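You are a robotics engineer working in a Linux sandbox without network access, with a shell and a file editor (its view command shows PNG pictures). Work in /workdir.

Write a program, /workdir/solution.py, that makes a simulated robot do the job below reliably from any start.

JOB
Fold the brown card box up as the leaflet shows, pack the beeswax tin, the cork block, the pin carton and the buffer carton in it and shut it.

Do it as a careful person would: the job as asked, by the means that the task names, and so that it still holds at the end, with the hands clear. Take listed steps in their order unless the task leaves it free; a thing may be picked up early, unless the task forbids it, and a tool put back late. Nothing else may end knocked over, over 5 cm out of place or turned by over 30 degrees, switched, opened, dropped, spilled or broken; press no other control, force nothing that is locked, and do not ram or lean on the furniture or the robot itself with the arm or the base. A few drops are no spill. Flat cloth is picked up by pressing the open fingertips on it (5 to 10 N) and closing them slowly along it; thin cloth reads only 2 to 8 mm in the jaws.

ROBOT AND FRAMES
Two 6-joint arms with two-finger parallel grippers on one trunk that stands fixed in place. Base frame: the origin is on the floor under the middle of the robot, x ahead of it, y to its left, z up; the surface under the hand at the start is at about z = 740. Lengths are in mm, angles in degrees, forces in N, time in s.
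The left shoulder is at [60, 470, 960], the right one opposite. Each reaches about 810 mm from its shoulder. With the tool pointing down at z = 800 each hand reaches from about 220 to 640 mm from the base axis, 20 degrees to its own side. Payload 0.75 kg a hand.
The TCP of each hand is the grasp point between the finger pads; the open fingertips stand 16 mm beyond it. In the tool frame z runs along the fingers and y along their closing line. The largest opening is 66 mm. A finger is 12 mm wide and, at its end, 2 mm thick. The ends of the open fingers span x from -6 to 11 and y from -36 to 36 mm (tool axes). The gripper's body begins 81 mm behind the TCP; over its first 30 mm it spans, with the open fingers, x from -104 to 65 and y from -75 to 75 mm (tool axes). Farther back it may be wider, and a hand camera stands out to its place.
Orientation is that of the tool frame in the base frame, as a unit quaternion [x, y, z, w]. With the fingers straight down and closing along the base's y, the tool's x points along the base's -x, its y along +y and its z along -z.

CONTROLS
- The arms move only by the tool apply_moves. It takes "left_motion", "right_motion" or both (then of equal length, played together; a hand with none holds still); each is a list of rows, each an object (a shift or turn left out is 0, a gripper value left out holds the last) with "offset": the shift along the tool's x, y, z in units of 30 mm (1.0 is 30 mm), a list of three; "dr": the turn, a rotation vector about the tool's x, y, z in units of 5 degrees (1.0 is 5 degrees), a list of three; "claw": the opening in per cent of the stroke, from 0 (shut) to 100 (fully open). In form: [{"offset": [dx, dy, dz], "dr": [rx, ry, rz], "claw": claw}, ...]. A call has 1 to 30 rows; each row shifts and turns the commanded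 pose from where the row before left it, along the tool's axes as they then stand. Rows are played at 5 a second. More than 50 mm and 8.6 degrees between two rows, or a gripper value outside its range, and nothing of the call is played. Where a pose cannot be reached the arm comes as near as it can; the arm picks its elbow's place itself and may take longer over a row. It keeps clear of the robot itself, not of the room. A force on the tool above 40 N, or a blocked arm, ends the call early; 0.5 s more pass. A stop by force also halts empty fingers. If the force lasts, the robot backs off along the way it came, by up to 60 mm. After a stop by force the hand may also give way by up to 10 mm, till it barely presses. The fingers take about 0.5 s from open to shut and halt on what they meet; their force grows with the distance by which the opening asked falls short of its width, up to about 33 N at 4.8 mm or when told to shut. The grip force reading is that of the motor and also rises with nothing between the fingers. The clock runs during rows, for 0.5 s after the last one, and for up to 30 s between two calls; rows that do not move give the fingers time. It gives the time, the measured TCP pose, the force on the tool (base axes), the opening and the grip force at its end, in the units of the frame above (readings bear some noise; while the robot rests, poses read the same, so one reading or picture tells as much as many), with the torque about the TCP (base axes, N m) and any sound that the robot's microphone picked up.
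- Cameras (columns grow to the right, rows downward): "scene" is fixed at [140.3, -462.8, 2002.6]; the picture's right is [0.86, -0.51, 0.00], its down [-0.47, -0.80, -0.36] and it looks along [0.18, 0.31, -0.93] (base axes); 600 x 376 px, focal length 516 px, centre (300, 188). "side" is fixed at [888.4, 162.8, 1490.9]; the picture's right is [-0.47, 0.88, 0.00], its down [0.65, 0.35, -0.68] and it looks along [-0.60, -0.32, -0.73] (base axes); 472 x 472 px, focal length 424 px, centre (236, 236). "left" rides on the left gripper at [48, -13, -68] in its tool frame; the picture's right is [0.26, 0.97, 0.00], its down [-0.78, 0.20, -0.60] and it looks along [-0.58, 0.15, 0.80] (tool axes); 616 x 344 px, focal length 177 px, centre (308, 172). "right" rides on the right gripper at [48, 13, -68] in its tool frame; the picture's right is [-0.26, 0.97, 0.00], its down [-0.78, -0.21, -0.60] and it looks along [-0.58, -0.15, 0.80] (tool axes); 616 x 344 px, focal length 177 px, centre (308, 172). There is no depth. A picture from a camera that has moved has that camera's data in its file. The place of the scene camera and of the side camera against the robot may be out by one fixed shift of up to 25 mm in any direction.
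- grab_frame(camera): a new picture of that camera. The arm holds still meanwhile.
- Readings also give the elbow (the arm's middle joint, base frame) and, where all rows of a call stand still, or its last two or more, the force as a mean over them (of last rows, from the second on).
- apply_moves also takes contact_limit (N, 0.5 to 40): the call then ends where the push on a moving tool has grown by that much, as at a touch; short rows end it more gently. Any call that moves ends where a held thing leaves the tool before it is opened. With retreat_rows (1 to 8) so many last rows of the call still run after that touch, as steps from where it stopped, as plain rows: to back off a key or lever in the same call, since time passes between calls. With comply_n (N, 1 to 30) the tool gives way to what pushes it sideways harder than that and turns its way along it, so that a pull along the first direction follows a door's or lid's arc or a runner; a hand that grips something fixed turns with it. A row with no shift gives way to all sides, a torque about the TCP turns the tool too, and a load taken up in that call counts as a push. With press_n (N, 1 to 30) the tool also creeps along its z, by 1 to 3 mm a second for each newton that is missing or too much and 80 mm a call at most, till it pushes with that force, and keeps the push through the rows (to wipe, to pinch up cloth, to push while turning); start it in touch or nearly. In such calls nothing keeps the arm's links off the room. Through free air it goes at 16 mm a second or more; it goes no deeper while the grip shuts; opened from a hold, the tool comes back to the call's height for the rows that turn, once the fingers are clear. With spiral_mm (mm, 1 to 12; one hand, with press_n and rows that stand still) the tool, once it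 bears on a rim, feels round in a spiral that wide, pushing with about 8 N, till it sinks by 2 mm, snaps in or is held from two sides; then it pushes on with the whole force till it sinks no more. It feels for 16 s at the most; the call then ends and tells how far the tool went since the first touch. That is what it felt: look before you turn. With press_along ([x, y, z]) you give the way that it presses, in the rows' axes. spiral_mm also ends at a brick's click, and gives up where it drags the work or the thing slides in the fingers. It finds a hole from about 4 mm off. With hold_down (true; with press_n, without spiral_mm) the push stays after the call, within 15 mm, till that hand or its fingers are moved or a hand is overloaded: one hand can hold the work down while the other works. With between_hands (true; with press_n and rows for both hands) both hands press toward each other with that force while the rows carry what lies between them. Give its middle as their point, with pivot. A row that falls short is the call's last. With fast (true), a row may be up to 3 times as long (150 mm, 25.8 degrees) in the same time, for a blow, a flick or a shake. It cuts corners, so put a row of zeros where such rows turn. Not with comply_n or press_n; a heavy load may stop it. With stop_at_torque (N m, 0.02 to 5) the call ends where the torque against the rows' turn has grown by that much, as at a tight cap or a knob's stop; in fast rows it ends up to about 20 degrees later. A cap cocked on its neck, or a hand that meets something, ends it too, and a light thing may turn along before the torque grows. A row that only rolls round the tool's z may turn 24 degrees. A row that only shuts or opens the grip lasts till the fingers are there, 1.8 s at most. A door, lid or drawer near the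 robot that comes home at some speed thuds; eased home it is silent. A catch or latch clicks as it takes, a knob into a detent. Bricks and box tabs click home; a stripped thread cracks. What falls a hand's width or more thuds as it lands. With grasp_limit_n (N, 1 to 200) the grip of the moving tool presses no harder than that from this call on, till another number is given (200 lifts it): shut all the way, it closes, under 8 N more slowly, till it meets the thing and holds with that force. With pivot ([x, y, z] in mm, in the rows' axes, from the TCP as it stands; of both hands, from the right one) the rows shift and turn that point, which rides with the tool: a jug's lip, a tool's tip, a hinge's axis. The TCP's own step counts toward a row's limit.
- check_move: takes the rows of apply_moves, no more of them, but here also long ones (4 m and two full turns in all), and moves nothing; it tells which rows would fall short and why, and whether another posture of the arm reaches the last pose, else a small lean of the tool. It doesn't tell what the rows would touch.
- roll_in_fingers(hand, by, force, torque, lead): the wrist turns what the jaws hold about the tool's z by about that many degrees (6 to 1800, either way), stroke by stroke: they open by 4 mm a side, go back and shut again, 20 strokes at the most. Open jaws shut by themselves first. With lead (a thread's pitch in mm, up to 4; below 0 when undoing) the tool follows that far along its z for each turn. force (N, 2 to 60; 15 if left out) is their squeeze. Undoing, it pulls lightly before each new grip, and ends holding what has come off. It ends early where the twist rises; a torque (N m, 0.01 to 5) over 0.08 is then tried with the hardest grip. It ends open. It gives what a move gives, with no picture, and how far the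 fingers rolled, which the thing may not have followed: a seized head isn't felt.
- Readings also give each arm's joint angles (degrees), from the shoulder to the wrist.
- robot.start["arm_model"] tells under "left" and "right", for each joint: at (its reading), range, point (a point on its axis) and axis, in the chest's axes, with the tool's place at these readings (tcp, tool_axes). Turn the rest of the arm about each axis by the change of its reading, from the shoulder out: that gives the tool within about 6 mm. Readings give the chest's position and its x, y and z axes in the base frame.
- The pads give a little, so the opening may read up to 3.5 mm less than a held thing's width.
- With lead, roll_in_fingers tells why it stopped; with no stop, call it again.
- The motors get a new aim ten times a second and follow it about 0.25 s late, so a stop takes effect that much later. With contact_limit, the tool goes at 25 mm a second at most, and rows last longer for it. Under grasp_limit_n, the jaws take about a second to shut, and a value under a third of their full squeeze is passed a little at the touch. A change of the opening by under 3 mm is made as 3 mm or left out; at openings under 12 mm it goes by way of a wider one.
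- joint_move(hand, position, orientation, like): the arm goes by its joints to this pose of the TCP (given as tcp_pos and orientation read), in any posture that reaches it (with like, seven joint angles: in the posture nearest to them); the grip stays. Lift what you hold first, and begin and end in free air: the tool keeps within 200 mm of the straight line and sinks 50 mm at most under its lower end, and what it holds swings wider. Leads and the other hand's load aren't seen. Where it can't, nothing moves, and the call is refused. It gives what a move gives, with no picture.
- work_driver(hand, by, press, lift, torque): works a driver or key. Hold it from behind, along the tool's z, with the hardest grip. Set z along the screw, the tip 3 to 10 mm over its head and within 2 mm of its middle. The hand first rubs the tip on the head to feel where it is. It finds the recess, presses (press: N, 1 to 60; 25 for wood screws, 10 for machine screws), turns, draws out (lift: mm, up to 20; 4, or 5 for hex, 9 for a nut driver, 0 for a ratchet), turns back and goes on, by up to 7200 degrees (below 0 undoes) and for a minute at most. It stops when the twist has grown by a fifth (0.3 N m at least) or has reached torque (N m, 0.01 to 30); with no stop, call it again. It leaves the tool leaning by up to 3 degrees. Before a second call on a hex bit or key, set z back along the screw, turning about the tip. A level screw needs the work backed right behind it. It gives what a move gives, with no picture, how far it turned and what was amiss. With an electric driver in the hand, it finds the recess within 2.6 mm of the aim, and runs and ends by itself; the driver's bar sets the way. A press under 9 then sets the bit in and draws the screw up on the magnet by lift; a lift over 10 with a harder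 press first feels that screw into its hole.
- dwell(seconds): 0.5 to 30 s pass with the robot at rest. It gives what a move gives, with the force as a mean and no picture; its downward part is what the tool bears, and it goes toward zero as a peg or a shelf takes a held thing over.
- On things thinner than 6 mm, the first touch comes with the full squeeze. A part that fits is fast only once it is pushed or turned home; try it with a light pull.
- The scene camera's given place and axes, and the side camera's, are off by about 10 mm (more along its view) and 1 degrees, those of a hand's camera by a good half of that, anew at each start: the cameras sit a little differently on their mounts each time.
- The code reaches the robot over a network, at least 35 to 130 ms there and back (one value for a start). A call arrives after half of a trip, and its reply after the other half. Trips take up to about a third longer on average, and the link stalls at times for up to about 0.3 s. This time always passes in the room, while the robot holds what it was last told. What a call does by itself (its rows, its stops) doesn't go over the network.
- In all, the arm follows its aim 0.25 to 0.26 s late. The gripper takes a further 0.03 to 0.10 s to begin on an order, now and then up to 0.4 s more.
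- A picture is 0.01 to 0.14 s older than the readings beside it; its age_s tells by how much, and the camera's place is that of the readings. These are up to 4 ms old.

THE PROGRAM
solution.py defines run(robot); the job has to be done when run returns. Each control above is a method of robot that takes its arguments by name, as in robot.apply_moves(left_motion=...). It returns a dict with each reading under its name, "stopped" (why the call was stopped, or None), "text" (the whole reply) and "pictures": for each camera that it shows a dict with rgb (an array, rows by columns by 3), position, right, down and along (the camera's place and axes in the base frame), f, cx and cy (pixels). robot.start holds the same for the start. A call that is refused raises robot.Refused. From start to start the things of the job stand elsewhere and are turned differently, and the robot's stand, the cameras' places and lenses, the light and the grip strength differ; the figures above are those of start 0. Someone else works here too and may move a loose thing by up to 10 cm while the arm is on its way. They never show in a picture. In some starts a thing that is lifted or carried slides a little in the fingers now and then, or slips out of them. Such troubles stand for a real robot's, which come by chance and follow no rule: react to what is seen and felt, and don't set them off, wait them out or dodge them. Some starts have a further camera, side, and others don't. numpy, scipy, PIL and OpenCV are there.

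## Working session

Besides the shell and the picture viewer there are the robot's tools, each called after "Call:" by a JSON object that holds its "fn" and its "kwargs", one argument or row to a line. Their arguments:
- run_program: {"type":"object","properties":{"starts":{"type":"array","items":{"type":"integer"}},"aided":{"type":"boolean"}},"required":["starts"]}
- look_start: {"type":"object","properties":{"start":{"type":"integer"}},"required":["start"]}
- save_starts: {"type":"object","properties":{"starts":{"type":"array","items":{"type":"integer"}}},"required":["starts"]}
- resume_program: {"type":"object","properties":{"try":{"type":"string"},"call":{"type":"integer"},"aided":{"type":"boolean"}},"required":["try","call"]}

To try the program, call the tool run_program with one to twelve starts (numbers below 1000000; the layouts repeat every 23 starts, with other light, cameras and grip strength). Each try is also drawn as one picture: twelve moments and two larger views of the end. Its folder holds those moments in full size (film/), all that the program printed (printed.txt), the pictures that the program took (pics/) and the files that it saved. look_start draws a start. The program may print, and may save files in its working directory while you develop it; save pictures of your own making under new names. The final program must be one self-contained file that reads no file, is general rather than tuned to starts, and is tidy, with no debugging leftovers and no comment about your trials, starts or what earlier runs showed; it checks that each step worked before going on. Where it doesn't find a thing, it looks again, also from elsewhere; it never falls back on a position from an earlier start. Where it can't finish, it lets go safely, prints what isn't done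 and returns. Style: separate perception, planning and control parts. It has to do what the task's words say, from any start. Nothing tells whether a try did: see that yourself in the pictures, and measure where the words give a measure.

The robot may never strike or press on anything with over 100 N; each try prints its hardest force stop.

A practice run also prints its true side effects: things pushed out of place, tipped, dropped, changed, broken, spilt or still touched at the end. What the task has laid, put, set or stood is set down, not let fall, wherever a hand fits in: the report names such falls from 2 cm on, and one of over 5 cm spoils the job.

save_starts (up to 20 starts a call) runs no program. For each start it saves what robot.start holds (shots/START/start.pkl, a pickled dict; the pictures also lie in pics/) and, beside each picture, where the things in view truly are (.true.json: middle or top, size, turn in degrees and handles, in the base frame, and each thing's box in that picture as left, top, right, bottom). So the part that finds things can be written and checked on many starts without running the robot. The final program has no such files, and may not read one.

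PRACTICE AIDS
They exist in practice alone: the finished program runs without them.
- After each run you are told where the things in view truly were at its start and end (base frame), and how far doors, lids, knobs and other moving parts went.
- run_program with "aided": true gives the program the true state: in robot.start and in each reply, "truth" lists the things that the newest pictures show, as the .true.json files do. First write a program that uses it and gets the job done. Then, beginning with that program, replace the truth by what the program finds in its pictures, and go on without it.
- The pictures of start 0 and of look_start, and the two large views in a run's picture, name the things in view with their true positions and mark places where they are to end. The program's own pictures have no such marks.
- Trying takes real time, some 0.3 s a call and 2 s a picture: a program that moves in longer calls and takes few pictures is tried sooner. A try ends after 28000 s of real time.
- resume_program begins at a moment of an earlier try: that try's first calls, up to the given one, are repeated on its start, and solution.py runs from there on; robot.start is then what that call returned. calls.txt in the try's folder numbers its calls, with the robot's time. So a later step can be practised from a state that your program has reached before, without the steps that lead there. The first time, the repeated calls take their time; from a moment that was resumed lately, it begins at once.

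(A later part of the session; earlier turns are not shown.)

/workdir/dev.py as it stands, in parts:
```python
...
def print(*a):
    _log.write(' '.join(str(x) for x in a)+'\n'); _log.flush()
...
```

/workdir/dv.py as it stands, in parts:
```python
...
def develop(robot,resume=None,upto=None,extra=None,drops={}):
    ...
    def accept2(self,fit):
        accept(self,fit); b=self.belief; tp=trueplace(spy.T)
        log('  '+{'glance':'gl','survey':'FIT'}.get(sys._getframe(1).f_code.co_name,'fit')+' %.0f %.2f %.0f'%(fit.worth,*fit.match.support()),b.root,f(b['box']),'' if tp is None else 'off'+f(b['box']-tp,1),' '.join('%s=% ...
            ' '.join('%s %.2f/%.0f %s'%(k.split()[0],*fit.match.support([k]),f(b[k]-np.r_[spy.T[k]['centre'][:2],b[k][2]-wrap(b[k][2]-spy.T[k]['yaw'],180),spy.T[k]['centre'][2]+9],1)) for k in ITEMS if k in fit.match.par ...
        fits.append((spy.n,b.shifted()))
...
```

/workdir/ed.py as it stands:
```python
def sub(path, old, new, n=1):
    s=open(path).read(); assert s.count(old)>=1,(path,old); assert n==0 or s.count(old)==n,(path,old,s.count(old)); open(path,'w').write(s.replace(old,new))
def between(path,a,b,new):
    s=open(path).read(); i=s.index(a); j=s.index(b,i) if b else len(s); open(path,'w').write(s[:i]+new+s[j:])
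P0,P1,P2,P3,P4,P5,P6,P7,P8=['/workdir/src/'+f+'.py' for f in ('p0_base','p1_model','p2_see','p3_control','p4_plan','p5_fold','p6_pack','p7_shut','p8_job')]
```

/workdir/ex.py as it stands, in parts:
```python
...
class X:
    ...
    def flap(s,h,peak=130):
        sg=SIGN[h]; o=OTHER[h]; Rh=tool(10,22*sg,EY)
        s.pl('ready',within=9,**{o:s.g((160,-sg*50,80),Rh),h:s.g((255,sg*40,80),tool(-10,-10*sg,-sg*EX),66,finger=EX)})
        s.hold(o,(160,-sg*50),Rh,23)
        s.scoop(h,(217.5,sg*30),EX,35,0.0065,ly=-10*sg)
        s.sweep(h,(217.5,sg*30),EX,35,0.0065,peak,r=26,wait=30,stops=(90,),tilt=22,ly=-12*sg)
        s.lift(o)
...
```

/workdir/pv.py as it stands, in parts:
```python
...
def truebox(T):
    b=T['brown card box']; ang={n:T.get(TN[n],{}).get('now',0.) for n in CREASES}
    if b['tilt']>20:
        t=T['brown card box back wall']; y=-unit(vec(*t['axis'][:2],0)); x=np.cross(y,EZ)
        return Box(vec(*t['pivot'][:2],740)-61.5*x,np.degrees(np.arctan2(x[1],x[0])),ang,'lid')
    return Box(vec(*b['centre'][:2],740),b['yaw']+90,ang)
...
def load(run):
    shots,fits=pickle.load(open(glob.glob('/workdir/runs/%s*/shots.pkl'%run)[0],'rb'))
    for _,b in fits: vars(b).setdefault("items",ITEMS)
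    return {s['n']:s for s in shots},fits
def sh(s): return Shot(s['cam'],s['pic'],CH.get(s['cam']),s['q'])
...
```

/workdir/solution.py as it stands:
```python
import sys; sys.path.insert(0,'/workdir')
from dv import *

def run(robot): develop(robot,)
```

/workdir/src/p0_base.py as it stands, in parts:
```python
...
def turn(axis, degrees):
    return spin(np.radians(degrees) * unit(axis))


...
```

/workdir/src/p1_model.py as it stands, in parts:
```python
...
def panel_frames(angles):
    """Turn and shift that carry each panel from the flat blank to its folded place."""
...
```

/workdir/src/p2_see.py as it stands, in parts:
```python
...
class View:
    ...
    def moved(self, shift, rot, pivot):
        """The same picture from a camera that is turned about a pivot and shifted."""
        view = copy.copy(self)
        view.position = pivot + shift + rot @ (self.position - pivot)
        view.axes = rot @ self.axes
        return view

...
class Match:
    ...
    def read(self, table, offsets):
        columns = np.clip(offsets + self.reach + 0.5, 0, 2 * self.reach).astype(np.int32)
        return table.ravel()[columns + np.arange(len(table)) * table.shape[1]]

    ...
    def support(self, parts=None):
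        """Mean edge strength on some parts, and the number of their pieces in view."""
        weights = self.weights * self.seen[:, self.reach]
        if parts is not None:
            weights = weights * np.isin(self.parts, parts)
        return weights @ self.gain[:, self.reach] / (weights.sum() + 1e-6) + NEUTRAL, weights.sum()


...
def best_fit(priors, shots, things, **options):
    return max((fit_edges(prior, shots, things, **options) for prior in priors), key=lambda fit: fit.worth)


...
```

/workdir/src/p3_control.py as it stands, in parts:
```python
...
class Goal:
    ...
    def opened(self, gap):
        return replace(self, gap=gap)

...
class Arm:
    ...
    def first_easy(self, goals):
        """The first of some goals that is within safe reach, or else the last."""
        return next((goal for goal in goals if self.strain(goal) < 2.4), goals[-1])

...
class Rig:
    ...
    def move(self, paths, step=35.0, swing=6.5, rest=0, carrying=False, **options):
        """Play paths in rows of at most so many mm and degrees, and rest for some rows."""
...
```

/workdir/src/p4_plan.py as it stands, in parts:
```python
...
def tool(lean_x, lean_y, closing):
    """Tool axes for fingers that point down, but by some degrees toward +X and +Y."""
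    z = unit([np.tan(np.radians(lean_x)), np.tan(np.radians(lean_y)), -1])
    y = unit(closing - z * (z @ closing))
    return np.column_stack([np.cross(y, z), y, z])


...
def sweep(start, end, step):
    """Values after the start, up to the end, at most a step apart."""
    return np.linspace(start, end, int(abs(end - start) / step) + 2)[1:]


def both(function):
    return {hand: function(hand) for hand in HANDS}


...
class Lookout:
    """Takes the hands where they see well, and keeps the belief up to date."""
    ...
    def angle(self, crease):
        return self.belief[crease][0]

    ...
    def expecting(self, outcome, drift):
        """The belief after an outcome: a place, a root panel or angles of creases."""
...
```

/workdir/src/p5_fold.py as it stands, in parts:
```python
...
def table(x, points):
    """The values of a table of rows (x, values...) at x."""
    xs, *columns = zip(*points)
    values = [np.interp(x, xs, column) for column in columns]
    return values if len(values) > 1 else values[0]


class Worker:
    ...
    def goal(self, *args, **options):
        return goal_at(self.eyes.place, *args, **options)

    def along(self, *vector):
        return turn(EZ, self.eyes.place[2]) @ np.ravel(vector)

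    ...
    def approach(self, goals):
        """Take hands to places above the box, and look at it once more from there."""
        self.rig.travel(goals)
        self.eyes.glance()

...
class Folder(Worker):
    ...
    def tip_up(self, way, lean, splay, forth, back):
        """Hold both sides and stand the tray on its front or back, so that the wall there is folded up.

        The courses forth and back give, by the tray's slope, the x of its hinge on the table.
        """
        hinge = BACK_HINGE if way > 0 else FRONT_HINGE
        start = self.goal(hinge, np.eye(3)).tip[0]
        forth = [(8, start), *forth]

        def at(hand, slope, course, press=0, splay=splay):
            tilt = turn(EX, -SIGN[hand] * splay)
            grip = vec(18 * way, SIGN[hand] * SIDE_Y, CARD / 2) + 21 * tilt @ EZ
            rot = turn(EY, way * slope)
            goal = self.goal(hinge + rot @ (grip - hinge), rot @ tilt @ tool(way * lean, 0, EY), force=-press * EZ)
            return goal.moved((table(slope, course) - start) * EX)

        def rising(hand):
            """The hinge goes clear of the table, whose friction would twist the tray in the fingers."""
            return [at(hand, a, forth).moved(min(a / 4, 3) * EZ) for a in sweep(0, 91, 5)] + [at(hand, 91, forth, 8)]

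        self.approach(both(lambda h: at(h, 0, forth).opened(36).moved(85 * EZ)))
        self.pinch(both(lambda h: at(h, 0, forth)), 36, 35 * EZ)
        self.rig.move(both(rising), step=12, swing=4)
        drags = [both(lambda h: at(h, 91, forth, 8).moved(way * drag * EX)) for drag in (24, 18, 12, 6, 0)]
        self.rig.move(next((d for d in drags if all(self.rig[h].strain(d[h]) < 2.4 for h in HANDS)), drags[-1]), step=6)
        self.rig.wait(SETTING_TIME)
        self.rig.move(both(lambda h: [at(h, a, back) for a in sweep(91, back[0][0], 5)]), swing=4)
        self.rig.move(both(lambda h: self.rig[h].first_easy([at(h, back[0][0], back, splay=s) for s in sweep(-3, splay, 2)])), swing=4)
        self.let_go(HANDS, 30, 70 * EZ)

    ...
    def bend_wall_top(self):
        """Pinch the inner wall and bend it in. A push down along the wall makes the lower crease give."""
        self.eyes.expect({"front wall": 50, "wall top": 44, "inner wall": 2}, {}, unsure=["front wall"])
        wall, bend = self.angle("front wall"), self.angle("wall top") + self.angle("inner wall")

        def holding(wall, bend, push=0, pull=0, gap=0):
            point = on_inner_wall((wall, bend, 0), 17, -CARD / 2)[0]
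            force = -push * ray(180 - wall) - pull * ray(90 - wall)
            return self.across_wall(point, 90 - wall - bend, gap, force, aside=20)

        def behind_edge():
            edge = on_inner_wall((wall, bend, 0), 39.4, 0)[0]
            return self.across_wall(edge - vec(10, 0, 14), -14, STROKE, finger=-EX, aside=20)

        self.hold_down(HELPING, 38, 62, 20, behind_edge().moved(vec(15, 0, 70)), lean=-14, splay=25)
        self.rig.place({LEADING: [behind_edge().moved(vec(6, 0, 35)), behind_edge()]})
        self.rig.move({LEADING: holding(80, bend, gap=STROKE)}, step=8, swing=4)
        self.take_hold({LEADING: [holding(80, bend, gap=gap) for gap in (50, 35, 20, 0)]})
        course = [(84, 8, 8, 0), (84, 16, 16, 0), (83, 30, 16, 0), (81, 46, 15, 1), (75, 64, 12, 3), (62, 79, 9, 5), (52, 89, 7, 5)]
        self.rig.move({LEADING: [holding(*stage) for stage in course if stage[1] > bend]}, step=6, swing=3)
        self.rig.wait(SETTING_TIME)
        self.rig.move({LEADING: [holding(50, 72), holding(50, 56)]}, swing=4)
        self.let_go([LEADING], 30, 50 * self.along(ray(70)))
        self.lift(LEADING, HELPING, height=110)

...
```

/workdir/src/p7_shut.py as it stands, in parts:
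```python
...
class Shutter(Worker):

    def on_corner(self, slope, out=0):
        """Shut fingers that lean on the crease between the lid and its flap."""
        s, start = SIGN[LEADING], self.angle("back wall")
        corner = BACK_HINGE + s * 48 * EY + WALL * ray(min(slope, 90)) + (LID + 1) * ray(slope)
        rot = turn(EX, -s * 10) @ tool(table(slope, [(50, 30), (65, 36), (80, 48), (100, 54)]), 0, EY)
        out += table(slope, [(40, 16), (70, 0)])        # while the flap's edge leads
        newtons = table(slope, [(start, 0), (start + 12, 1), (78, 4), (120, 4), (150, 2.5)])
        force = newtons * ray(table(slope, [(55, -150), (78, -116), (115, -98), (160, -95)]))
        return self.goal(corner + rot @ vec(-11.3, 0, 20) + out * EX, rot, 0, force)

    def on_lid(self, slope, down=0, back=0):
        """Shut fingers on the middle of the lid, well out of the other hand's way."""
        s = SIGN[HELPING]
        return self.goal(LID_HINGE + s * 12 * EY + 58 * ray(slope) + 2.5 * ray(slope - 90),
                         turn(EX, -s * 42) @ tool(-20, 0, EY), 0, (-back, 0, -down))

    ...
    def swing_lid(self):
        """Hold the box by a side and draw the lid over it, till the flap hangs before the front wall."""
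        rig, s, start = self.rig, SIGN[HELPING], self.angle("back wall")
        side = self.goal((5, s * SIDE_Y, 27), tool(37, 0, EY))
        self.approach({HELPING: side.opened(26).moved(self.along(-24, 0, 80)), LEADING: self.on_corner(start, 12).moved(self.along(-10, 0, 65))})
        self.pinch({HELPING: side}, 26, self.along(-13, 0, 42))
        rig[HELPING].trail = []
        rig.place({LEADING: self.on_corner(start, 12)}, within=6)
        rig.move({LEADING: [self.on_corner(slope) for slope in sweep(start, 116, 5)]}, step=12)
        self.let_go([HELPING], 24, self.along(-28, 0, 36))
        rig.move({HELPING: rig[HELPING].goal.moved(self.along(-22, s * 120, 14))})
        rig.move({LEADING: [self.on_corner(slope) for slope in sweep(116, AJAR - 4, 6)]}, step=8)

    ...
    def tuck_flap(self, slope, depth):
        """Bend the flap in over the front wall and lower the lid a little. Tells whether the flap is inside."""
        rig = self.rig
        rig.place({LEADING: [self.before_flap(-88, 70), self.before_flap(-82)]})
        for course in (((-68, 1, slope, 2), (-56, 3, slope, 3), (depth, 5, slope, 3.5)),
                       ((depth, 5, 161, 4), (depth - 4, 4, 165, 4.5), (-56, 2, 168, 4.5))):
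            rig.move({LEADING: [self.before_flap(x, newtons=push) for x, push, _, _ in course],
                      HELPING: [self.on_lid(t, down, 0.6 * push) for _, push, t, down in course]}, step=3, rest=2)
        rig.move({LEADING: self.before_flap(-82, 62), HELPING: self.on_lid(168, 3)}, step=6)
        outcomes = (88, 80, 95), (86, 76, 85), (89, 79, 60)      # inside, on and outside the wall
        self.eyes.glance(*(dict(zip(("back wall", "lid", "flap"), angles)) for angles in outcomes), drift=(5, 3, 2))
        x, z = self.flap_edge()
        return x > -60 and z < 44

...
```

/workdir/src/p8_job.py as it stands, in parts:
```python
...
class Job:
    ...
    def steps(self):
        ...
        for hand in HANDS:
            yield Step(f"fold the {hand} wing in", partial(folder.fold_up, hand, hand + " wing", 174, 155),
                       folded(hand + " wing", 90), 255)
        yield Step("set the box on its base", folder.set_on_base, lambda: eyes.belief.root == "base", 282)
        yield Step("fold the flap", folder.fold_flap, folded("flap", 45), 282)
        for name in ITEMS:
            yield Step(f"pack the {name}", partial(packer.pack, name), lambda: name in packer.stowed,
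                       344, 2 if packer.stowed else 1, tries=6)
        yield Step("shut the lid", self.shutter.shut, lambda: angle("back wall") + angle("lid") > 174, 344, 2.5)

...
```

```bash
cd /workdir && for d in runs/096_*; do echo $d; sed -n '/^== 20/,$p' $d/log.txt | grep -v " pic \|place\|approach\|pinch\|hover\|let_go" | sed 's/ beeswax=[^ ]*//; s/ cork=[^ ]*//; s/ pin=[^ ]*//; s/ buffer=[^ ]*//; s/LBE=[^ ]* //; s/RBE=[^ ]* //' | cut -c1-200 | tail -n +7; done
```

```text
runs/096_start42
#406 swing_lid:47 R(-16.5,-44.9,99.8) e(-3.3,2.6,-0.9) P(0,-2,-4)  | box=360,-20,-1 LID=60 FLAP=62 
#407 take_over:52 L(12.1,143.2,122.9) e(1.1,1.2,-0.4) P(3,-1,-1)  | box=360,-21,-1 
  gl 63 0.73 134 base (345,-23,-1) off(-14.7,-1.7,-0.5) BW=90(-1) LID=62(+1) FLAP=62(+0) LW=99(-1) RW=98(+1) 
#410 take_over:55 L(9.3,13.2,104.9) e(-1.7,1.2,-0.3) P(3,-3,-0)  |  
#411 take_over:55 L(8.6,12.3,88.0) e(-2.3,0.3,-3.2) P(2,-2,-2)  |  
#412 take_over:55 L(10.6,13.1,81.7) e(-0.3,1.1,-0.5) P(-1,-1,-2)  | 
#413 take_over:55 L(11.2,12.7,75.9) e(0.2,0.7,-0.4) P(1,-1,-2)  |  
#414 take_over:56 L(10.9,12.0,73.3) e(-0.1,0.0,0.1) P(1,-2,-3)  | LID=63 
#415 take_over:58 R(-61.1,-42.7,134.5) e(-0.2,1.5,1.8) P(-1,-3,2)  |  
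#416 take_over:59 R(-91.8,-5.2,98.6) e(1.5,0.4,-0.1) P(2,3,-2)  | 
#417 tuck_flap:69 R(-85.8,-5.7,55.0) e(1.5,-0.0,1.3) P(0,2,-2)  |  
#418 tuck_flap:72 L(14.1,13.3,74.3) e(3.2,1.3,1.0) P(-5,1,-8) R(-48.0,-5.6,52.3) e(-0.6,0.0,-1.4) P(5,3,2)  | box=360,-20,-1 BW=89 FLAP=104 
#419 tuck_flap:72 L(7.6,13.3,56.8) e(2.3,1.3,-2.4) P(-2,0,-4) R(-55.0,-7.3,55.1) e(6.4,-1.6,1.4) P(-2,-4,2)  | box=363,-20,1 LID=78 FLAP=97 
#420 tuck_flap:74 L(8.3,13.1,56.8) e(3.0,1.1,-2.4) P(2,-1,-1) R(-88.3,-4.3,61.9) e(-0.9,1.3,1.2) P(-2,-4,2)  | LID=81 FLAP=94 
  gl 62 0.71 139 base (350,-22,0) off(-13.1,-2.2,-0.8) BW=89(+1) LID=81(-0) FLAP=94(-0) LW=99(-1) RW=98(+0) 
#423 press_hom:84 L(4.5,11.1,48.5) e(1.0,-0.9,1.3) P(1,-1,-5)  | box=363,-21,1 BW=87 LID=91 FLAP=88 
#424 press_hom:84 L(4.4,11.5,46.2) e(0.9,-0.5,-1.0) P(3,-2,-6)  | LID=93 FLAP=86 
#425 press_hom:87  | box=363,-20,1 LID=96 FLAP=84 
#426 shut:100 R(-94.4,-134.2,81.8) e(-1.0,1.4,1.0) P(-1,-3,2)  |  
#427 shut:101 L(7.2,135.3,122.7) e(3.7,-1.7,0.5) P(-3,2,3)  |  
  FIT 66 0.73 142 base (355,-22,0) off(-7.5,-1.8,-0.5) BW=95(+8) LID=88(-7) FLAP=87(+3) LW=99(+0) RW=98(+1) 
== DONE @ 430
runs/096_start46
#392 swing_lid:47 R(-15.1,-45.4,98.9) e(-1.8,2.2,-1.9) P(0,-1,-3)  | box=348,-57,-1 LID=60 FLAP=62 
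#393 take_over:52 L(11.7,144.9,119.8) e(0.8,2.9,-3.4) P(4,-2,-0)  | box=348,-58,-1 
  gl 51 0.69 125 base (343,-57,-1) off(-5.2,1.1,-0.2) BW=90(-1) LID=62(+1) FLAP=61(-1) LW=97(-2) RW=101(+1) 
#396 take_over:55 L(7.8,11.6,103.4) e(-3.2,-0.4,-1.9) P(4,-3,0)  | 
#397 take_over:55 L(10.8,11.8,91.4) e(-0.1,-0.2,0.1) P(0,0,-1)  |  
#398 take_over:55 L(12.1,12.5,83.1) e(1.1,0.5,0.9) P(-1,1,-2)  | 
#399 take_over:55 L(11.7,12.6,75.6) e(0.8,0.6,-0.6) P(-1,-2,-2)  |  
#400 take_over:56 L(11.2,12.3,72.2) e(0.2,0.3,-1.1) P(-1,-1,-4)  | LID=64 
#401 take_over:58 R(-61.6,-43.9,132.9) e(-0.5,0.5,-0.2) P(-1,-3,2)  |  
#402 take_over:59 R(-93.2,-4.1,100.2) e(0.2,1.5,1.5) P(1,3,0)  | LID=66 
#403 tuck_flap:69 R(-87.7,-5.2,53.4) e(-0.3,0.4,-0.3) P(0,0,-2)  |  
#404 tuck_flap:72 L(9.0,15.7,68.0) e(-2.0,3.7,-5.3) P(-2,-2,-4) R(-45.2,-7.3,53.3) e(2.2,-1.7,-0.4) P(6,4,-0)  | box=352,-55,2 LID=69 FLAP=106 
#405 tuck_flap:72 L(3.4,13.8,54.0) e(-1.9,1.8,-5.2) P(-1,0,-4) R(-54.8,-8.0,55.2) e(6.6,-2.4,1.5) P(-1,-4,2)  | box=355,-56,4 LID=83 FLAP=95 
#406 tuck_flap:74 L(5.7,13.6,53.9) e(0.4,1.6,-5.3) P(-1,1,1) R(-87.5,-7.3,60.5) e(-0.2,-1.7,-0.2) P(-2,-3,1)  | BW=86 LID=87 FLAP=90 
  gl 56 0.68 148 base (352,-55,4) off(-2.8,0.9,-0.3) BW=88(+2) LID=86(-1) FLAP=94(+4) LW=97(-2) RW=101(+1) 
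#409 press_hom:84 L(2.8,9.4,52.4) e(-0.7,-2.6,5.2) P(-3,4,-1)  | box=356,-56,4 
#410 press_hom:84 L(2.9,10.0,50.2) e(-0.6,-2.0,3.0) P(-1,3,-2)  | LID=90 
#411 press_hom:84 L(2.6,10.9,48.3) e(-0.9,-1.1,1.1) P(1,0,-3)  | FLAP=88 
#412 press_hom:84 L(2.1,12.7,43.6) e(-1.4,0.7,-3.6) P(2,-1,-7)  | LS=90 BW=88 LID=95 FLAP=85 
#413 press_hom:87  |  
#414 shut:100 R(-93.1,-134.7,81.7) e(0.3,1.0,0.9) P(-2,-3,2)  |  
#415 shut:101 L(5.9,135.4,123.2) e(2.4,-1.6,1.0) P(-4,2,2)  | RS=90 
  FIT 51 0.65 133 base (357,-54,4) off(0.8,1.9,-0.1) BW=94(+7) LID=90(-6) FLAP=87(+3) LW=97(-2) RW=101(+2) 
== DONE @ 418
runs/096_start55
#398 swing_lid:47 R(-16.8,-46.0,98.1) e(-3.5,1.6,-2.6) P(0,-2,-2)  | box=341,-56,-1 LID=62 FLAP=61 
#399 take_over:52 L(11.0,144.3,121.0) e(0.0,2.3,-2.3) P(2,-2,-1)  | box=341,-57,0 
  gl 58 0.71 133 base (342,-56,-0) off(1.0,1.2,-0.5) BW=90(-1) LID=63(+0) FLAP=62(+1) LW=95(-2) RW=98(+1) 
#402 take_over:55 L(9.1,11.0,103.1) e(-1.9,-1.0,-2.2) P(4,-4,-1)  |  
#403 take_over:55 L(9.8,11.2,91.1) e(-1.1,-0.8,-0.1) P(0,0,-2)  |  
#404 take_over:55 L(8.9,13.5,77.6) e(-2.1,1.5,-4.6) P(3,-3,-2)  |  
#405 take_over:55 L(12.3,10.5,77.2) e(1.3,-1.5,1.0) P(0,-1,-2)  | box=341,-58,0 
#406 take_over:56 L(11.3,12.1,73.4) e(0.4,0.1,0.2) P(0,1,-1)  |  
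#407 take_over:58 R(-60.9,-41.4,132.4) e(0.9,-0.6,-0.3) P(0,-4,3)  | 
#408 take_over:59 R(-92.7,-5.0,99.4) e(0.7,0.7,0.7) P(2,2,-0)  |  
#409 tuck_flap:69 R(-89.2,-5.8,53.6) e(-1.8,-0.2,-0.1) P(0,1,-1)  |  
#410 tuck_flap:72 L(14.5,14.9,74.9) e(3.6,2.9,1.7) P(-4,0,-7) R(-47.1,-5.0,52.8) e(0.2,0.7,-0.9) P(6,3,3)  | box=343,-56,1 LID=60 FLAP=106 
#411 tuck_flap:72 L(7.9,15.1,58.0) e(2.6,3.1,-1.2) P(-1,0,-6) R(-55.2,-6.8,56.2) e(6.1,-1.2,2.5) P(-2,-3,2)  | box=345,-57,3 LID=78 FLAP=98 
#412 tuck_flap:74 L(9.2,15.2,57.7) e(3.9,3.2,-1.5) P(2,-2,-2) R(-86.8,-5.0,60.6) e(0.5,0.6,-0.2) P(-2,-3,3)  | BW=89 LID=80 FLAP=95 
  gl 44 0.71 102 base (346,-55,3) off(0.8,1.9,-0.4) BW=90(+1) LID=79(-1) FLAP=90(-5) LW=95(-2) RW=98(+1) 
#415 press_hom:84 L(5.6,13.5,47.9) e(2.1,1.5,0.7) P(-2,2,-2)  | box=344,-57,3 BW=87 LID=92 FLAP=88 
#416 press_hom:87  | box=344,-56,3 
#417 shut:100 R(-93.0,-135.3,80.2) e(0.3,0.3,-0.5) P(-2,-2,2)  |  
#418 shut:101 L(7.3,138.3,124.9) e(3.8,1.3,2.7) P(-4,3,2)  |  
  FIT 58 0.69 136 base (349,-55,3) off(4.9,1.0,-0.2) BW=93(+6) LID=88(-4) FLAP=88(+0) LW=95(-1) RW=98(+1) 
== DONE @ 421
```

```bash
cd /workdir && python3 - <<'E'
from ed import *
between(P7,"    def on_corner(","    def on_lid(",'''    def slope(self):
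        return self.angle("back wall") + self.angle("lid")

    def on_corner(self, slope, out=0):
        """Shut fingers that lean on the crease between the lid and its flap."""
        s, wall = SIGN[LEADING], min(slope - self.angle("lid"), 90)
        corner = BACK_HINGE + s * 48 * EY + WALL * ray(wall) + (LID + 1) * ray(slope)
        rot = turn(EX, -s * 10) @ tool(table(slope, [(50, 30), (65, 36), (80, 48), (100, 54)]), 0, EY)
        out += table(slope, [(40, 16), (70, 0)])        # while the flap's edge leads
        newtons = min(table(slope - self.slope(), [(0, 0), (12, 1), (42, 4)]), table(slope, [(120, 4), (150, 2.5)]))
        force = newtons * ray(table(slope, [(55, -150), (78, -116), (115, -98), (160, -95)]))
        return self.goal(corner + rot @ vec(-11.3, 0, 20) + out * EX, rot, 0, force)

''')
sub(P7,'''        rig, s, start = self.rig, SIGN[HELPING], self.angle("back wall")
        side = self.goal((5, s * SIDE_Y, 27), tool(37, 0, EY))
        self.approach({HELPING: side.opened(26).moved(self.along(-24, 0, 80)), LEADING: self.on_corner(start, 12).moved(self.along(-10, 0, 65))})
''','''        rig, s, start = self.rig, SIGN[HELPING], min(self.slope(), 110)
        side = self.goal((5, s * SIDE_Y, 27), tool(37, 0, EY))
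        self.approach({HELPING: side.opened(26).moved(self.along(-24, 0, 80)),
                       LEADING: self.on_corner(start, 12).moved(self.along(-10, 0, 65))})
''')
sub(P8,'''lambda: angle("back wall") + angle("lid") > 174''','''lambda: self.shutter.slope() > 174''')
E
grep -h "^== 20" -B2 runs/096_*/log.txt | cut -c1-200; grep -h "swing_lid" -A1 runs/096_start55/log.txt | cut -c1-150 | head -20; grep -h "gl \|FIT" runs/096_start55/log.txt | tail -5 | cut -c1-200
./R "resume=('096_start55',$(grep '^== 20' runs/096_start55/log.txt | sed 's/.*@ \([0-9]*\).*/\1/'))" "_t=Shutter.tuck_flap; N=[0]\ndef tf(s,a,b):\n    N[0]+=1\n    if N[0]==1: raise Failed('injected')\n    return _t(s,a,b)\nShutter.tuck_flap=tf"; cat solution.py
```

```text
#391 hand_shot:114 pic right |  
  FIT 142 0.76 281 base (347,-19,-1) off(-13.4,-1.1,-0.6) LBE=87(+1) RBE=89(+1) BW=43(+1) FLAP=59(-3) LW=100(-0) RW=98(+1) 
== 20 shut the lid @ 391 t=1084 real=921 
--
#380 hand_shot:114 pic right |  
  FIT 115 0.67 272 base (344,-54,-0) off(-3.9,1.3,-0.3) LBE=88(+1) RBE=87(+0) BW=43(+1) FLAP=58(-3) LW=98(-1) RW=102(+2) 
== 20 shut the lid @ 380 t=1062 real=903 
--
#383 hand_shot:114 pic right |  
  FIT 132 0.71 287 base (342,-49,1) off(1.4,1.2,0.5) LBE=88(+1) RBE=88(+0) BW=43(+1) FLAP=59(-2) LW=96(-0) RW=98(+1) 
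== 20 shut the lid @ 383 t=1106 real=939 
#394 swing_lid:43 R(222.8,-47.3,96.4) e(0.1,-1.4,-0.5) P(0,1,-2)  | box=341,-55,0 BW=38 FLAP=70 beeswax=342,10,752/y-78 cork=327,-47,752/y-91 pin=376,
#395 swing_lid:44 R(30.6,-43.7,148.9) e(-3.8,3.8,4.5) P(0,-2,-5)  | box=340,-56,-1 LBE=90 LID=25 FLAP=64 pin=375,-63,752/y-92 buffer=328,-117,752/y-91
#396 let_go:65 L(-23.1,104.0,64.7) e(0.1,-2.7,1.7) P(-1,4,2) w24.1  |  
#397 swing_lid:46 L(-46.6,223.4,77.8) e(-1.4,-3.2,0.8) P(-1,3,1) w24.1  | RBE=90 BW=91 
#398 swing_lid:47 R(-16.8,-46.0,98.1) e(-3.5,1.6,-2.6) P(0,-2,-2)  | box=341,-56,-1 LID=62 FLAP=61 beeswax=342,9,752/y-78 cork=327,-48,752/y-91 pin=37
#399 take_over:52 L(11.0,144.3,121.0) e(0.0,2.3,-2.3) P(2,-2,-1)  | box=341,-57,0 beeswax=342,8,752/y-78 cork=327,-49,752/y-91 pin=376,-64,752/y-92 bu
  FIT 132 0.71 287 base (342,-49,1) off(1.4,1.2,0.5) LBE=88(+1) RBE=88(+0) BW=43(+1) FLAP=59(-2) LW=96(-0) RW=98(+1) 
  gl 85 0.70 192 base (343,-49,1) off(1.7,1.1,0.5) LBE=89(+1) RBE=88(+0) BW=43(+1) FLAP=62(+1) LW=97(+0) RW=98(+1) 
  gl 58 0.71 133 base (342,-56,-0) off(1.0,1.2,-0.5) LBE=89(-1) RBE=88(-2) BW=90(-1) LID=63(+0) FLAP=62(+1) LW=95(-2) RW=98(+1) 
  gl 44 0.71 102 base (346,-55,3) off(0.8,1.9,-0.4) LBE=87(-2) RBE=88(-2) BW=90(+1) LID=79(-1) FLAP=90(-5) LW=95(-2) RW=98(+1) 
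  FIT 58 0.69 136 base (349,-55,3) off(4.9,1.0,-0.2) LBE=87(-2) RBE=87(-2) BW=93(+6) LID=88(-4) FLAP=88(+0) LW=95(-1) RW=98(+1) 
import sys; sys.path.insert(0,'/workdir')
from dv import *
_t=Shutter.tuck_flap; N=[0]
def tf(s,a,b):
    N[0]+=1
    if N[0]==1: raise Failed('injected')
    return _t(s,a,b)
Shutter.tuck_flap=tf
def run(robot): develop(robot,resume=('096_start55',383))
```

```bash
cd /workdir && sed -i 's/(12, 1), (42, 4)\]/(12, 1), (36, 4)]/' src/p7_shut.py && grep -n "36, 4" src/p7_shut.py
```

```text
23:        newtons = min(table(slope - self.slope(), [(0, 0), (12, 1), (36, 4)]), table(slope, [(120, 4), (150, 2.5)]))
```

Call:
{"fn": "resume_program", "kwargs": {
  "try": "096_start55",
  "call": 383,
  "aided": true
}}

```text
start 55: the program ran to its end; ended at 1313 s after 87 calls; force stops 0; side effects: none; picture: runs/097_start55/film.png
truly, at the start (base frame, mm): brown card box middle [337.0, -117.0, 741.0], turned -81.0 degrees; beeswax tin middle [430.0, 264.0, 758.0], turned 15.0 degrees; brown card box inside top [338.0, -117.0, 743.0], turned -81.0 degrees; cork block middle [452.0, 184.0, 758.0], turned 23.0 degrees; pin carton middle [533.0, -396.0, 758.0], turned -109.0 degrees; buffer carton middle [452.0, -377.0, 758.0], turned -98.0 degrees; brown card box left side middle [316.0, 9.0, 741.0], turned to 0.0 degrees (shut 90.0, open 0.0); brown card box left back ear middle [398.0, 22.0, 741.0], turned to 0.0 degrees (shut 90.0, open 0.0); brown card box left front ear middle [232.0, -5.0, 741.0], turned to -0.0 degrees (shut 90.0, open 0.0); brown card box left lid wing middle [480.0, 25.0, 741.0], turned to 0.0 degrees (shut 90.0, open 0.0); brown card box right side middle [357.0, -244.0, 741.0], turned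 to 0.0 degrees (shut 90.0, open 0.0); brown card box right back ear middle [439.0, -230.0, 741.0], turned to 0.0 degrees (shut 90.0, open 0.0); brown card box right front ear middle [273.0, -258.0, 741.0], turned to -0.0 degrees (shut 90.0, open 0.0); finish goods board middle [443.0, 218.0, 744.0], turned 15.0 degrees; brown card box back wall middle [419.0, -104.0, 741.0], turned to -0.0 degrees (shut 90.0, open 0.0); spare goods board middle [486.0, -385.0, 744.0], turned -104.0 degrees
truly, at the end (base frame, mm): brown card box middle [357.0, -55.0, 741.0], turned -84.0 degrees; beeswax tin middle [351.0, 9.0, 752.0], turned -72.0 degrees; brown card box inside top [359.0, -55.0, 743.0], turned -84.0 degrees; cork block middle [343.0, -50.0, 752.0], turned -84.0 degrees; pin carton middle [394.0, -59.0, 752.0], turned -85.0 degrees; buffer carton middle [352.0, -119.0, 752.0], turned -84.0 degrees; brown card box right lid wing middle [373.0, -154.0, 766.0], turned to 95.7 degrees (shut 90.0, open 0.0); brown card box right side middle [369.0, -161.0, 763.0], turned to 89.7 degrees (shut 90.0, open 0.0); brown card box left lid wing middle [351.0, 46.0, 766.0], turned to 95.7 degrees (shut 90.0, open 0.0); brown card box left side middle [346.0, 51.0, 763.0], turned to 89.7 degrees (shut 90.0, open 0.0); brown card box left back ear middle [406.0, 33.0, 763.0], turned to 89.3 degrees (shut 90.0, open 0.0); brown card box right back ear middle [424.0, -130.0, 763.0], turned to 89.3 degrees (shut 90.0, open 0.0); brown card box right front ear middle [308.0, -140.0, 763.0], turned to 89.5 degrees (shut 90.0, open 0.0); brown card box left front ear middle [290.0, 18.0, 763.0], turned to 89.5 degrees (shut 90.0, open 0.0); brown card box lid middle [364.0, -54.0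, 782.0], turned to 95.5 degrees (shut 90.0, open 0.0); brown card box wall top middle [299.0, -61.0, 785.0], turned to 84.7 degrees (shut 90.0, open 0.0)
truly, parts that move: brown card box left side turns from 90 (shut) to 0 (open) degrees: 0 at the start, 0 to 151.7 on the way, 89.7 at the end; brown card box left back ear turns from 90 (shut) to 0 (open) degrees: 0 at the start, -49.5 to 146.6 on the way, 89.3 at the end; brown card box left front ear turns from 90 (shut) to 0 (open) degrees: -0 at the start, -49.6 to 145.5 on the way, 89.5 at the end; brown card box left lid wing turns from 90 (shut) to 0 (open) degrees: 0 at the start, 0 to 161.5 on the way, 95.7 at the end; brown card box right side turns from 90 (shut) to 0 (open) degrees: 0 at the start, 0 to 146.6 on the way, 89.7 at the end; brown card box right back ear turns from 90 (shut) to 0 (open) degrees: 0 at the start, -28 to 146.7 on the way, 89.3 at the end; brown card box right front ear turns from 90 (shut) to 0 (open) degrees: -0 at the start, -28.1 to 146.2 on the way, 89.5 at the end; brown card box back wall turns from 90 (shut) to 0 (open) degrees: -0 at the start, -0.2 to 91.8 on the way, 87.3 at the end
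```

```bash
cd /workdir && cat runs/097_*/log.txt | grep -v " pic \|place\|pinch\|hover" | sed 's/ beeswax=[^ ]*//; s/ cork=[^ ]*//; s/ pin=[^ ]*//; s/ buffer=[^ ]*//; s/LBE=[^ ]* //; s/RBE=[^ ]* //; s/ P([^)]*)//g' | cut -c1-170 | tail -n +14
```

```text
#402 take_over:59 L(8.7,11.3,102.6) e(-2.2,-0.7,-2.6)  | box=340,-58,-1 
#403 take_over:59 L(11.3,11.1,91.2) e(0.3,-0.9,-0.1)  | 
#404 take_over:59 L(11.0,11.4,80.9) e(0.0,-0.6,-1.4)  | 
#405 take_over:59 L(11.4,11.2,77.8) e(0.4,-0.8,1.5)  |  
#406 take_over:60 L(11.0,12.3,73.4) e(0.0,0.3,0.1)  | 
#407 take_over:62 R(-60.0,-41.4,132.0) e(0.3,-0.6,-0.7)  | LID=64 
#408 take_over:63 R(-92.5,-4.7,98.9) e(0.8,1.0,0.2)  |  
  PRINT Interrupted: injected
#409 let_go:65 R(-103.8,-17.9,136.9) e(-0.4,-1.2,-0.2)  |  
#410 lift:33 R(-105.0,-18.7,149.8) e(-1.6,-2.0,-0.2)  |  
#411 let_go:65 L(32.5,49.9,113.3) e(2.7,3.3,1.6)  | box=314,-34,-1 BW=68 LID=43 
#412 lift:33 L(32.0,49.8,151.1) e(2.2,3.1,1.1)  | BW=62 LID=41 
  FIT 119 0.69 272 base (327,7,9) off(1.5,1.1,-0.3) BW=50(+0) LID=37(+0) FLAP=60(-2) LW=95(-1) RW=96(-1) 
#417 approach:37 L(-19.2,106.3,117.0) e(0.8,-0.2,4.0) w29.7 R(-20.1,-106.6,112.5) e(-0.1,-0.1,-0.5) w31.7  | 
  gl 155 0.72 334 base (328,7,9) off(1.7,1.4,-0.2) BW=51(+1) LID=36(-1) FLAP=61(-1) LW=96(-1) RW=98(+0) 
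#424 take_hold:55 L(-16.9,105.5,29.0) e(3.1,-0.7,1.0) w2.6 R(-21.9,-107.0,25.6) e(-1.4,-0.3,-2.4) w2.3  | box=326,5,9 LS=91 
#425 drag:130 L(5.3,49.7,29.0) e(1.4,0.6,1.0) w2.3 R(-31.1,-161.7,26.5) e(-2.3,-0.3,-1.5) w2.3  | box=341,-52,0 LS=89 
#426 let_go:65 L(3.9,50.4,96.2) e(-0.1,1.3,-1.8) w26.4 R(-29.1,-160.1,100.5) e(-0.3,1.2,2.5) w26.1  | box=342,-52,0 
  FIT 111 0.71 245 base (343,-51,1) off(0.8,1.5,0.6) BW=41(-9) LID=35(-2) FLAP=61(-0) LW=95(-2) RW=97(-1) 
#430 approach:37 L(-19.4,107.3,104.8) e(-0.4,0.8,-2.2) w25.7 R(145.6,-44.9,198.7) e(0.5,2.0,-0.6)  |  
  gl 71 0.66 178 base (343,-51,1) off(0.7,1.4,0.6) BW=40(-10) LID=36(-1) FLAP=57(-4) LW=96(-1) RW=97(-0) 
#435 take_hold:55 L(4.4,105.6,27.8) e(-0.7,-1.0,0.8) w2.0  | box=342,-55,0 
#436 swing_lid:47 R(154.4,-47.3,134.6) e(-1.0,-0.3,0.6)  | LID=38 FLAP=75 
#437 swing_lid:48 R(39.8,-48.8,138.5) e(-2.2,-1.2,-5.3)  | LID=51 FLAP=61 
#438 let_go:65 L(-25.0,105.0,63.3) e(-2.1,-1.6,0.3) w24.1  |  
#439 swing_lid:50 L(-47.5,225.9,76.9) e(-2.7,-0.7,-0.1) w24.1  | BW=71 
#440 swing_lid:51 R(-14.8,-48.5,97.6) e(-1.6,-0.9,-3.2)  | BW=84 LID=69 RW=96 
#441 take_over:56 L(9.0,144.5,122.2) e(-2.0,2.5,-1.1)  |  
  gl 52 0.68 127 base (343,-54,0) off(0.6,0.8,0.1) BW=84(-0) LID=69(+0) FLAP=62(+0) LW=95(-1) RW=97(+1) 
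#444 take_over:59 L(9.3,10.2,104.6) e(-1.7,-1.8,-0.6)  |  
#445 take_over:59 L(10.8,11.2,91.0) e(-0.2,-0.8,-0.2)  |  
#446 take_over:59 L(10.3,11.7,83.1) e(-0.6,-0.3,0.8)  |  
#447 take_over:59 L(8.9,13.2,74.7) e(-2.1,1.2,-1.5)  |  
#448 take_over:60 L(10.4,12.8,72.9) e(-0.6,0.8,-0.4)  | LID=72 
#449 take_over:62 R(-63.0,-44.5,131.7) e(-0.2,-0.4,-1.0)  |  
#450 take_over:63 R(-92.1,-5.1,98.8) e(1.2,0.6,0.1)  |  
#451 tuck_flap:73 R(-87.3,-3.7,54.3) e(0.1,1.9,0.6)  |  
#452 tuck_flap:76 L(8.6,15.4,67.2) e(-2.3,3.4,-6.0) R(-41.5,-8.6,53.7) e(5.8,-2.9,-0.1)  | box=348,-53,3 LID=77 FLAP=101 
#453 tuck_flap:76 L(0.7,13.3,52.4) e(-4.5,1.3,-6.8) R(-55.0,-9.0,54.3) e(6.4,-3.4,0.6)  | box=356,-53,6 BW=87 LID=89 FLAP=90 
#454 tuck_flap:78 L(1.6,13.1,52.2) e(-3.7,1.1,-7.0) R(-87.3,-8.2,58.9) e(0.0,-2.6,-1.8)  |  
  gl 34 0.56 152 base (357,-52,7) off(0.9,1.5,0.6) BW=94(+7) LID=86(-3) FLAP=54(-36) LW=95(-1) RW=97(+1) 
#457 shut:103 L(14.1,14.8,72.1) e(2.1,2.8,-2.9) R(-96.0,-6.0,59.3) e(-0.7,-0.4,-1.4)  |  
#458 tuck_flap:73 R(-86.7,-5.5,54.3) e(0.6,0.1,0.6)  |  
#459 tuck_flap:76 L(-3.6,12.8,65.4) e(-15.6,0.8,-9.6) R(-29.9,-10.9,59.3) e(13.4,-5.3,5.6)  |  
#460 tuck_flap:76 L(-4.0,12.4,50.1) e(-9.3,0.4,-9.1) R(-56.1,-8.3,54.6) e(5.2,-2.7,0.9)  | 
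#461 tuck_flap:78 L(6.0,16.6,50.2) e(0.8,4.6,-9.0) R(-88.5,-5.4,60.5) e(-1.1,0.3,-0.2)  |  
  gl 66 0.72 144 base (358,-51,7) off(1.6,1.7,0.6) BW=88(+1) LID=89(-1) FLAP=94(+5) LW=95(-1) RW=97(+1) 
#464 press_hom:88 L(6.1,15.1,45.0) e(2.6,3.1,-2.2)  | box=357,-54,6 LID=94 FLAP=85 
#465 press_hom:91  | box=357,-55,6 LID=96 
#466 shut:104 R(-93.2,-135.8,81.0) e(0.1,-0.1,0.3)  |  
#467 shut:105 L(5.8,138.1,124.9) e(2.3,1.1,2.7)  |  
  FIT 59 0.70 137 base (363,-53,6) off(5.7,2.1,0.3) BW=94(+7) LID=89(-7) FLAP=86(+2) LW=95(-1) RW=97(+1) 
== DONE @ 470
```

```bash
cd /workdir && cat > t21.py <<'E'
from pv import *
from p4_plan import Lookout
import sys
C=[]
for d in sorted(glob.glob('runs/08[5-8]_*')+glob.glob('runs/09[0-7]_*')):
    if not glob.glob(d+'/shots.pkl'): continue
    L=open(d+'/log.txt').read().split('\n'); S=None
    for i,l in enumerate(L):
        if re.match(r'#\d+ tuck_flap',l) and i+2<len(L) and ' pic ' in L[i+1] and ' pic ' in L[i+2]:
            if S is None: S,F=load(d[5:])
            n=int(re.match(r'#(\d+)',l)[1]); b=[b for k,b in F if k<=n][-1]; b.items=ITEMS
            C.append((d[5:],n,b,[sh(S[n+1]),sh(S[n+2])],S[n+2]['T']))
def edge(a):
    rot,shift=panel_frames(a)['flap']; return (rot@(PANELS['flap'].hinge+35*EX)+shift)[[0,2]]
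N=("back wall","lid","flap")
def test(outs,drift,tries=100):
    bad=0; ws=[]
    for r,n,b,shots,T in C:
        e=Lookout.__new__(Lookout); e.belief=b
        pri=[e.expecting(dict(zip(N,o)),drift) for o in outs]
        f=best_fit(pri,shots,['box'],tries=tries,reach=20+5*drift[0])
        a={k:f.belief[k][0] for k in CREASES}; t=truebox(T).angles; x,z=edge(a); tx,tz=edge(t); ws.append(f.worth)
        ok=(x>-60 and z<44); tok=(tx>-55 and tz<45)
        if ok!=tok or abs(x-tx)>5 or '-v' in sys.argv: print('  ',r,n,'%.0f %.2f'%(f.worth,f.match.support()[0]),'est',vec(*[a[k] for k in N]),vec(x,z),'true',vec(*[t[k] for k in N]),vec(tx,tz),ok,tok)
        bad+=ok!=tok
    print(outs,drift,'wrong',bad,'of',len(C),'worth %.1f'%np.mean(ws))
O=[(88,80,95),(86,76,85),(89,79,60)]
test(O,(5,3,2)); test(O+[(87,88,90)],(5,3,2)); test(O+[(87,88,90)],(8,4,3)); test(O+[(87,88,90)],(8,4,3),400)
E
python3 t21.py
```

```text
   097_start55 454 34 0.56 est [93.6 86.3 53.6] [-74.8  16.8] true [86.7 89.1 89.3] [-51.5  18. ] False True
[(88, 80, 95), (86, 76, 85), (89, 79, 60)] (5, 3, 2) wrong 1 of 24 worth 49.3
[(88, 80, 95), (86, 76, 85), (89, 79, 60), (87, 88, 90)] (5, 3, 2) wrong 0 of 24 worth 50.8
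[(88, 80, 95), (86, 76, 85), (89, 79, 60), (87, 88, 90)] (8, 4, 3) wrong 0 of 24 worth 51.9
[(88, 80, 95), (86, 76, 85), (89, 79, 60), (87, 88, 90)] (8, 4, 3) wrong 0 of 24 worth 51.9
```

```bash
cd /workdir && python3 - <<'E'
from ed import *
sub(P7,'''        outcomes = (88, 80, 95), (86, 76, 85), (89, 79, 60)      # inside, on and outside the wall
''','''        outcomes = (87, 88, 90), (88, 80, 95), (86, 76, 85), (89, 79, 60)   # far inside, inside, on and outside the wall
''')
sub(P7,"drift=(5, 3, 2))\n        x, z","drift=(8, 4, 3))\n        x, z")
sub(P5,'''        self.rig.move(both(lambda h: self.rig[h].first_easy([at(h, back[0][0], back, splay=s) for s in sweep(-3, splay, 2)])), swing=4)
''','''        ends = both(lambda h: [at(h, back[0][0], back, splay=s) for s in sweep(-3, splay, 2)])
        self.rig.move(both(lambda h: self.rig[h].first_easy(ends[h])), swing=4)
''')
sub(P5,'''        course = [(84, 8, 8, 0), (84, 16, 16, 0), (83, 30, 16, 0), (81, 46, 15, 1), (75, 64, 12, 3), (62, 79, 9, 5), (52, 89, 7, 5)]
''','''        course = [(84, 8, 8, 0), (84, 16, 16, 0), (83, 30, 16, 0), (81, 46, 15, 1),
                  (75, 64, 12, 3), (62, 79, 9, 5), (52, 89, 7, 5)]
''')
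E
./B; awk 'length>120{print FILENAME": "FNR": "length}' src/*.py | tr '\n' ' '; python3 - <<'E'
import ast,re,collections
src=open('/workdir/solution.py').read(); t=ast.parse(src)
words=collections.Counter(re.findall(r'[A-Za-z_]\w*',src))
used=collections.Counter()
for n in ast.walk(t):
    if isinstance(n,ast.Name) and isinstance(n.ctx,ast.Load): used[n.id]+=1
    if isinstance(n,ast.Attribute) and isinstance(n.ctx,ast.Load): used[n.attr]+=1
for n in ast.walk(t):
    if isinstance(n,(ast.FunctionDef,ast.ClassDef)) and not used[n.name] and not n.name.startswith('__'): print('unused def',n.name)
    if isinstance(n,ast.Attribute) and isinstance(n.ctx,ast.Store) and not used[n.attr]: print('unused attr',n.attr)
    if isinstance(n,(ast.Import,ast.ImportFrom)):
        for a in n.names:
            if not used[a.asname or a.name]: print('unused import',a.name)
    if isinstance(n,ast.FunctionDef):
        loads={m.id for m in ast.walk(n) if isinstance(m,ast.Name) and isinstance(m.ctx,ast.Load)}
        for m in ast.walk(n):
            if isinstance(m,ast.Name) and isinstance(m.ctx,ast.Store) and m.id not in loads and m.id!='_': print('unused local',n.name,m.id)
        for a in n.args.args:
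            if a.arg not in loads and a.arg!='self': print('unused arg',n.name,a.arg)
for n in t.body:
    if isinstance(n,ast.Assign):
        for m in ast.walk(n):
            if isinstance(m,ast.Name) and isinstance(m.ctx,ast.Store) and not used[m.id]: print('unused const',m.id)
E
grep -n "\.at(\|open(\|pickle\|truth\|imwrite" solution.py
```

```text
2139 /workdir/solution.py
src/p1_model.py: 204: 121 src/p2_see.py: 321: 123 src/p2_see.py: 323: 126 src/p2_see.py: 491: 128 src/p2_see.py: 493: 123 src/p2_see.py: 576: 123 src/p4_plan.py: 222: 125 src/p4_plan.py: 230: 128 src/p4_plan.py: 239: 124 src/p5_fold.py: 170: 124 src/p5_fold.py: 178: 122 src/p5_fold.py: 279: 123 src/p6_pack.py: 57: 127 src/p6_pack.py: 71: 123 src/p6_pack.py: 96: 126 src/p6_pack.py: 113: 124 src/p6_pack.py: 152: 128 src/p7_shut.py: 79: 121 src/p7_shut.py: 103: 124 src/p7_shut.py: 105: 123 src/p8_job.py: 73: 122 unused def run
```

```bash
cd /workdir && awk 'length>120{print FILENAME":"FNR":"$0}' src/*.py
```

```text
src/p1_model.py:204:        q[5] = np.arctan2(swing[1, 0] - swing[0, 1], swing[0, 0] + swing[1, 1]) * np.sign(self.axes[5] @ self.tool[:, 2])
src/p2_see.py:321:    strength = np.choose(edges.kinds[:, None], [step_strength(light, tint, warmth), bands, flute_strength(strips[..., 0])])
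src/p2_see.py:323:    weights = edges.weights * np.minimum(length[:, 0] / PIECE, 1.3) / crowding(pixels, normals, length, edges.kinds == FLUTES)
src/p2_see.py:491:            edges = box_edges(box, view) if thing == "box" else item_edges(thing, belief.items[thing], belief[thing], box, view)
src/p2_see.py:493:            motion = -self.slopes[:3] - np.cross(self.slopes[3:].T, (edges.points - view.position)[:, None]).swapaxes(1, 2)
src/p2_see.py:576:    """Fit an item from some likely places, and again at the level of what it lies on. Gives None if nothing is like it."""
src/p4_plan.py:222:        ranges = [((x, SIGN[hand] * y), (190, 260)) for x, y in ((420, 290), (370, 160), (360, 420), (520, 330), (480, 170))]
src/p4_plan.py:230:                self.rig.travel({hand: goal_at((max(x - back, 265), y, 0), (0, 0, height), tool(15, 0, EY), STROKE)}, within=30)
src/p4_plan.py:239:        priors = [box.having(name, place - (0, along, 0, down), doubts) for along in (0, 13, -13) for down in {0, 9 * held}]
src/p5_fold.py:170:            rig.move({hand: [at(angle + 10, length + 12, 10), at(25, length + 22, 20)], holder: holding(0, 16, 0)}, step=10)
src/p5_fold.py:178:            rig.move({hand: [at(a, radius, 30, min(a / 50, 1) * bending(a, radius)) for a in sweep(8, peak, 10)]}, step=6)
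src/p5_fold.py:279:        self.eyes.expect(LATCHED, {"front wall": 53, "wall top": 56, "inner wall": 56}, {"wall top": 55, "inner wall": 15})
src/p6_pack.py:57:            gaps = [np.maximum(other.min(0) - spot - half, spot - half - other.max(0)).max() for other in self.stowed.values()]
src/p6_pack.py:71:        """The easiest grip to take an item and set it down, other than those that failed. Gives its swing and tilt too."""
src/p6_pack.py:96:            steady = aim and np.linalg.norm(goal.tip - aim.tip) < 8 and np.linalg.norm(rotvec_of(goal.rot @ aim.rot.T)) < 0.25
src/p6_pack.py:113:            rig.move({hand: [goal.moved(-back * goal.rot[:, 2]).opened(gap) for back in (24, 0)]}, step=5, contact_limit=13)
src/p6_pack.py:152:            spot, lower = slot - (eyes.belief[name] - held)[:2] @ turn(EZ, eyes.place[2])[:2, :2], (held - eyes.belief[name])[3]
src/p7_shut.py:79:        outcomes = (87, 88, 90), (88, 80, 95), (86, 76, 85), (89, 79, 60)   # far inside, inside, on and outside the wall
src/p7_shut.py:103:            rig.move({LEADING: self.before_flap(-90, 62), HELPING: [self.on_lid(then - 5), self.on_lid(then, 1.5)]}, step=4)
src/p7_shut.py:105:        rig.move({HELPING: [self.on_lid(180).moved(self.along(0, SIGN[HELPING] * y, z)) for y, z in ((0, 35), (125, 75))]})
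src/p8_job.py:73:        yield Step("roll the inner wall in", folder.roll_inner_wall, lambda: eyes.belief.latched and self.rig.clicks, 354)
```

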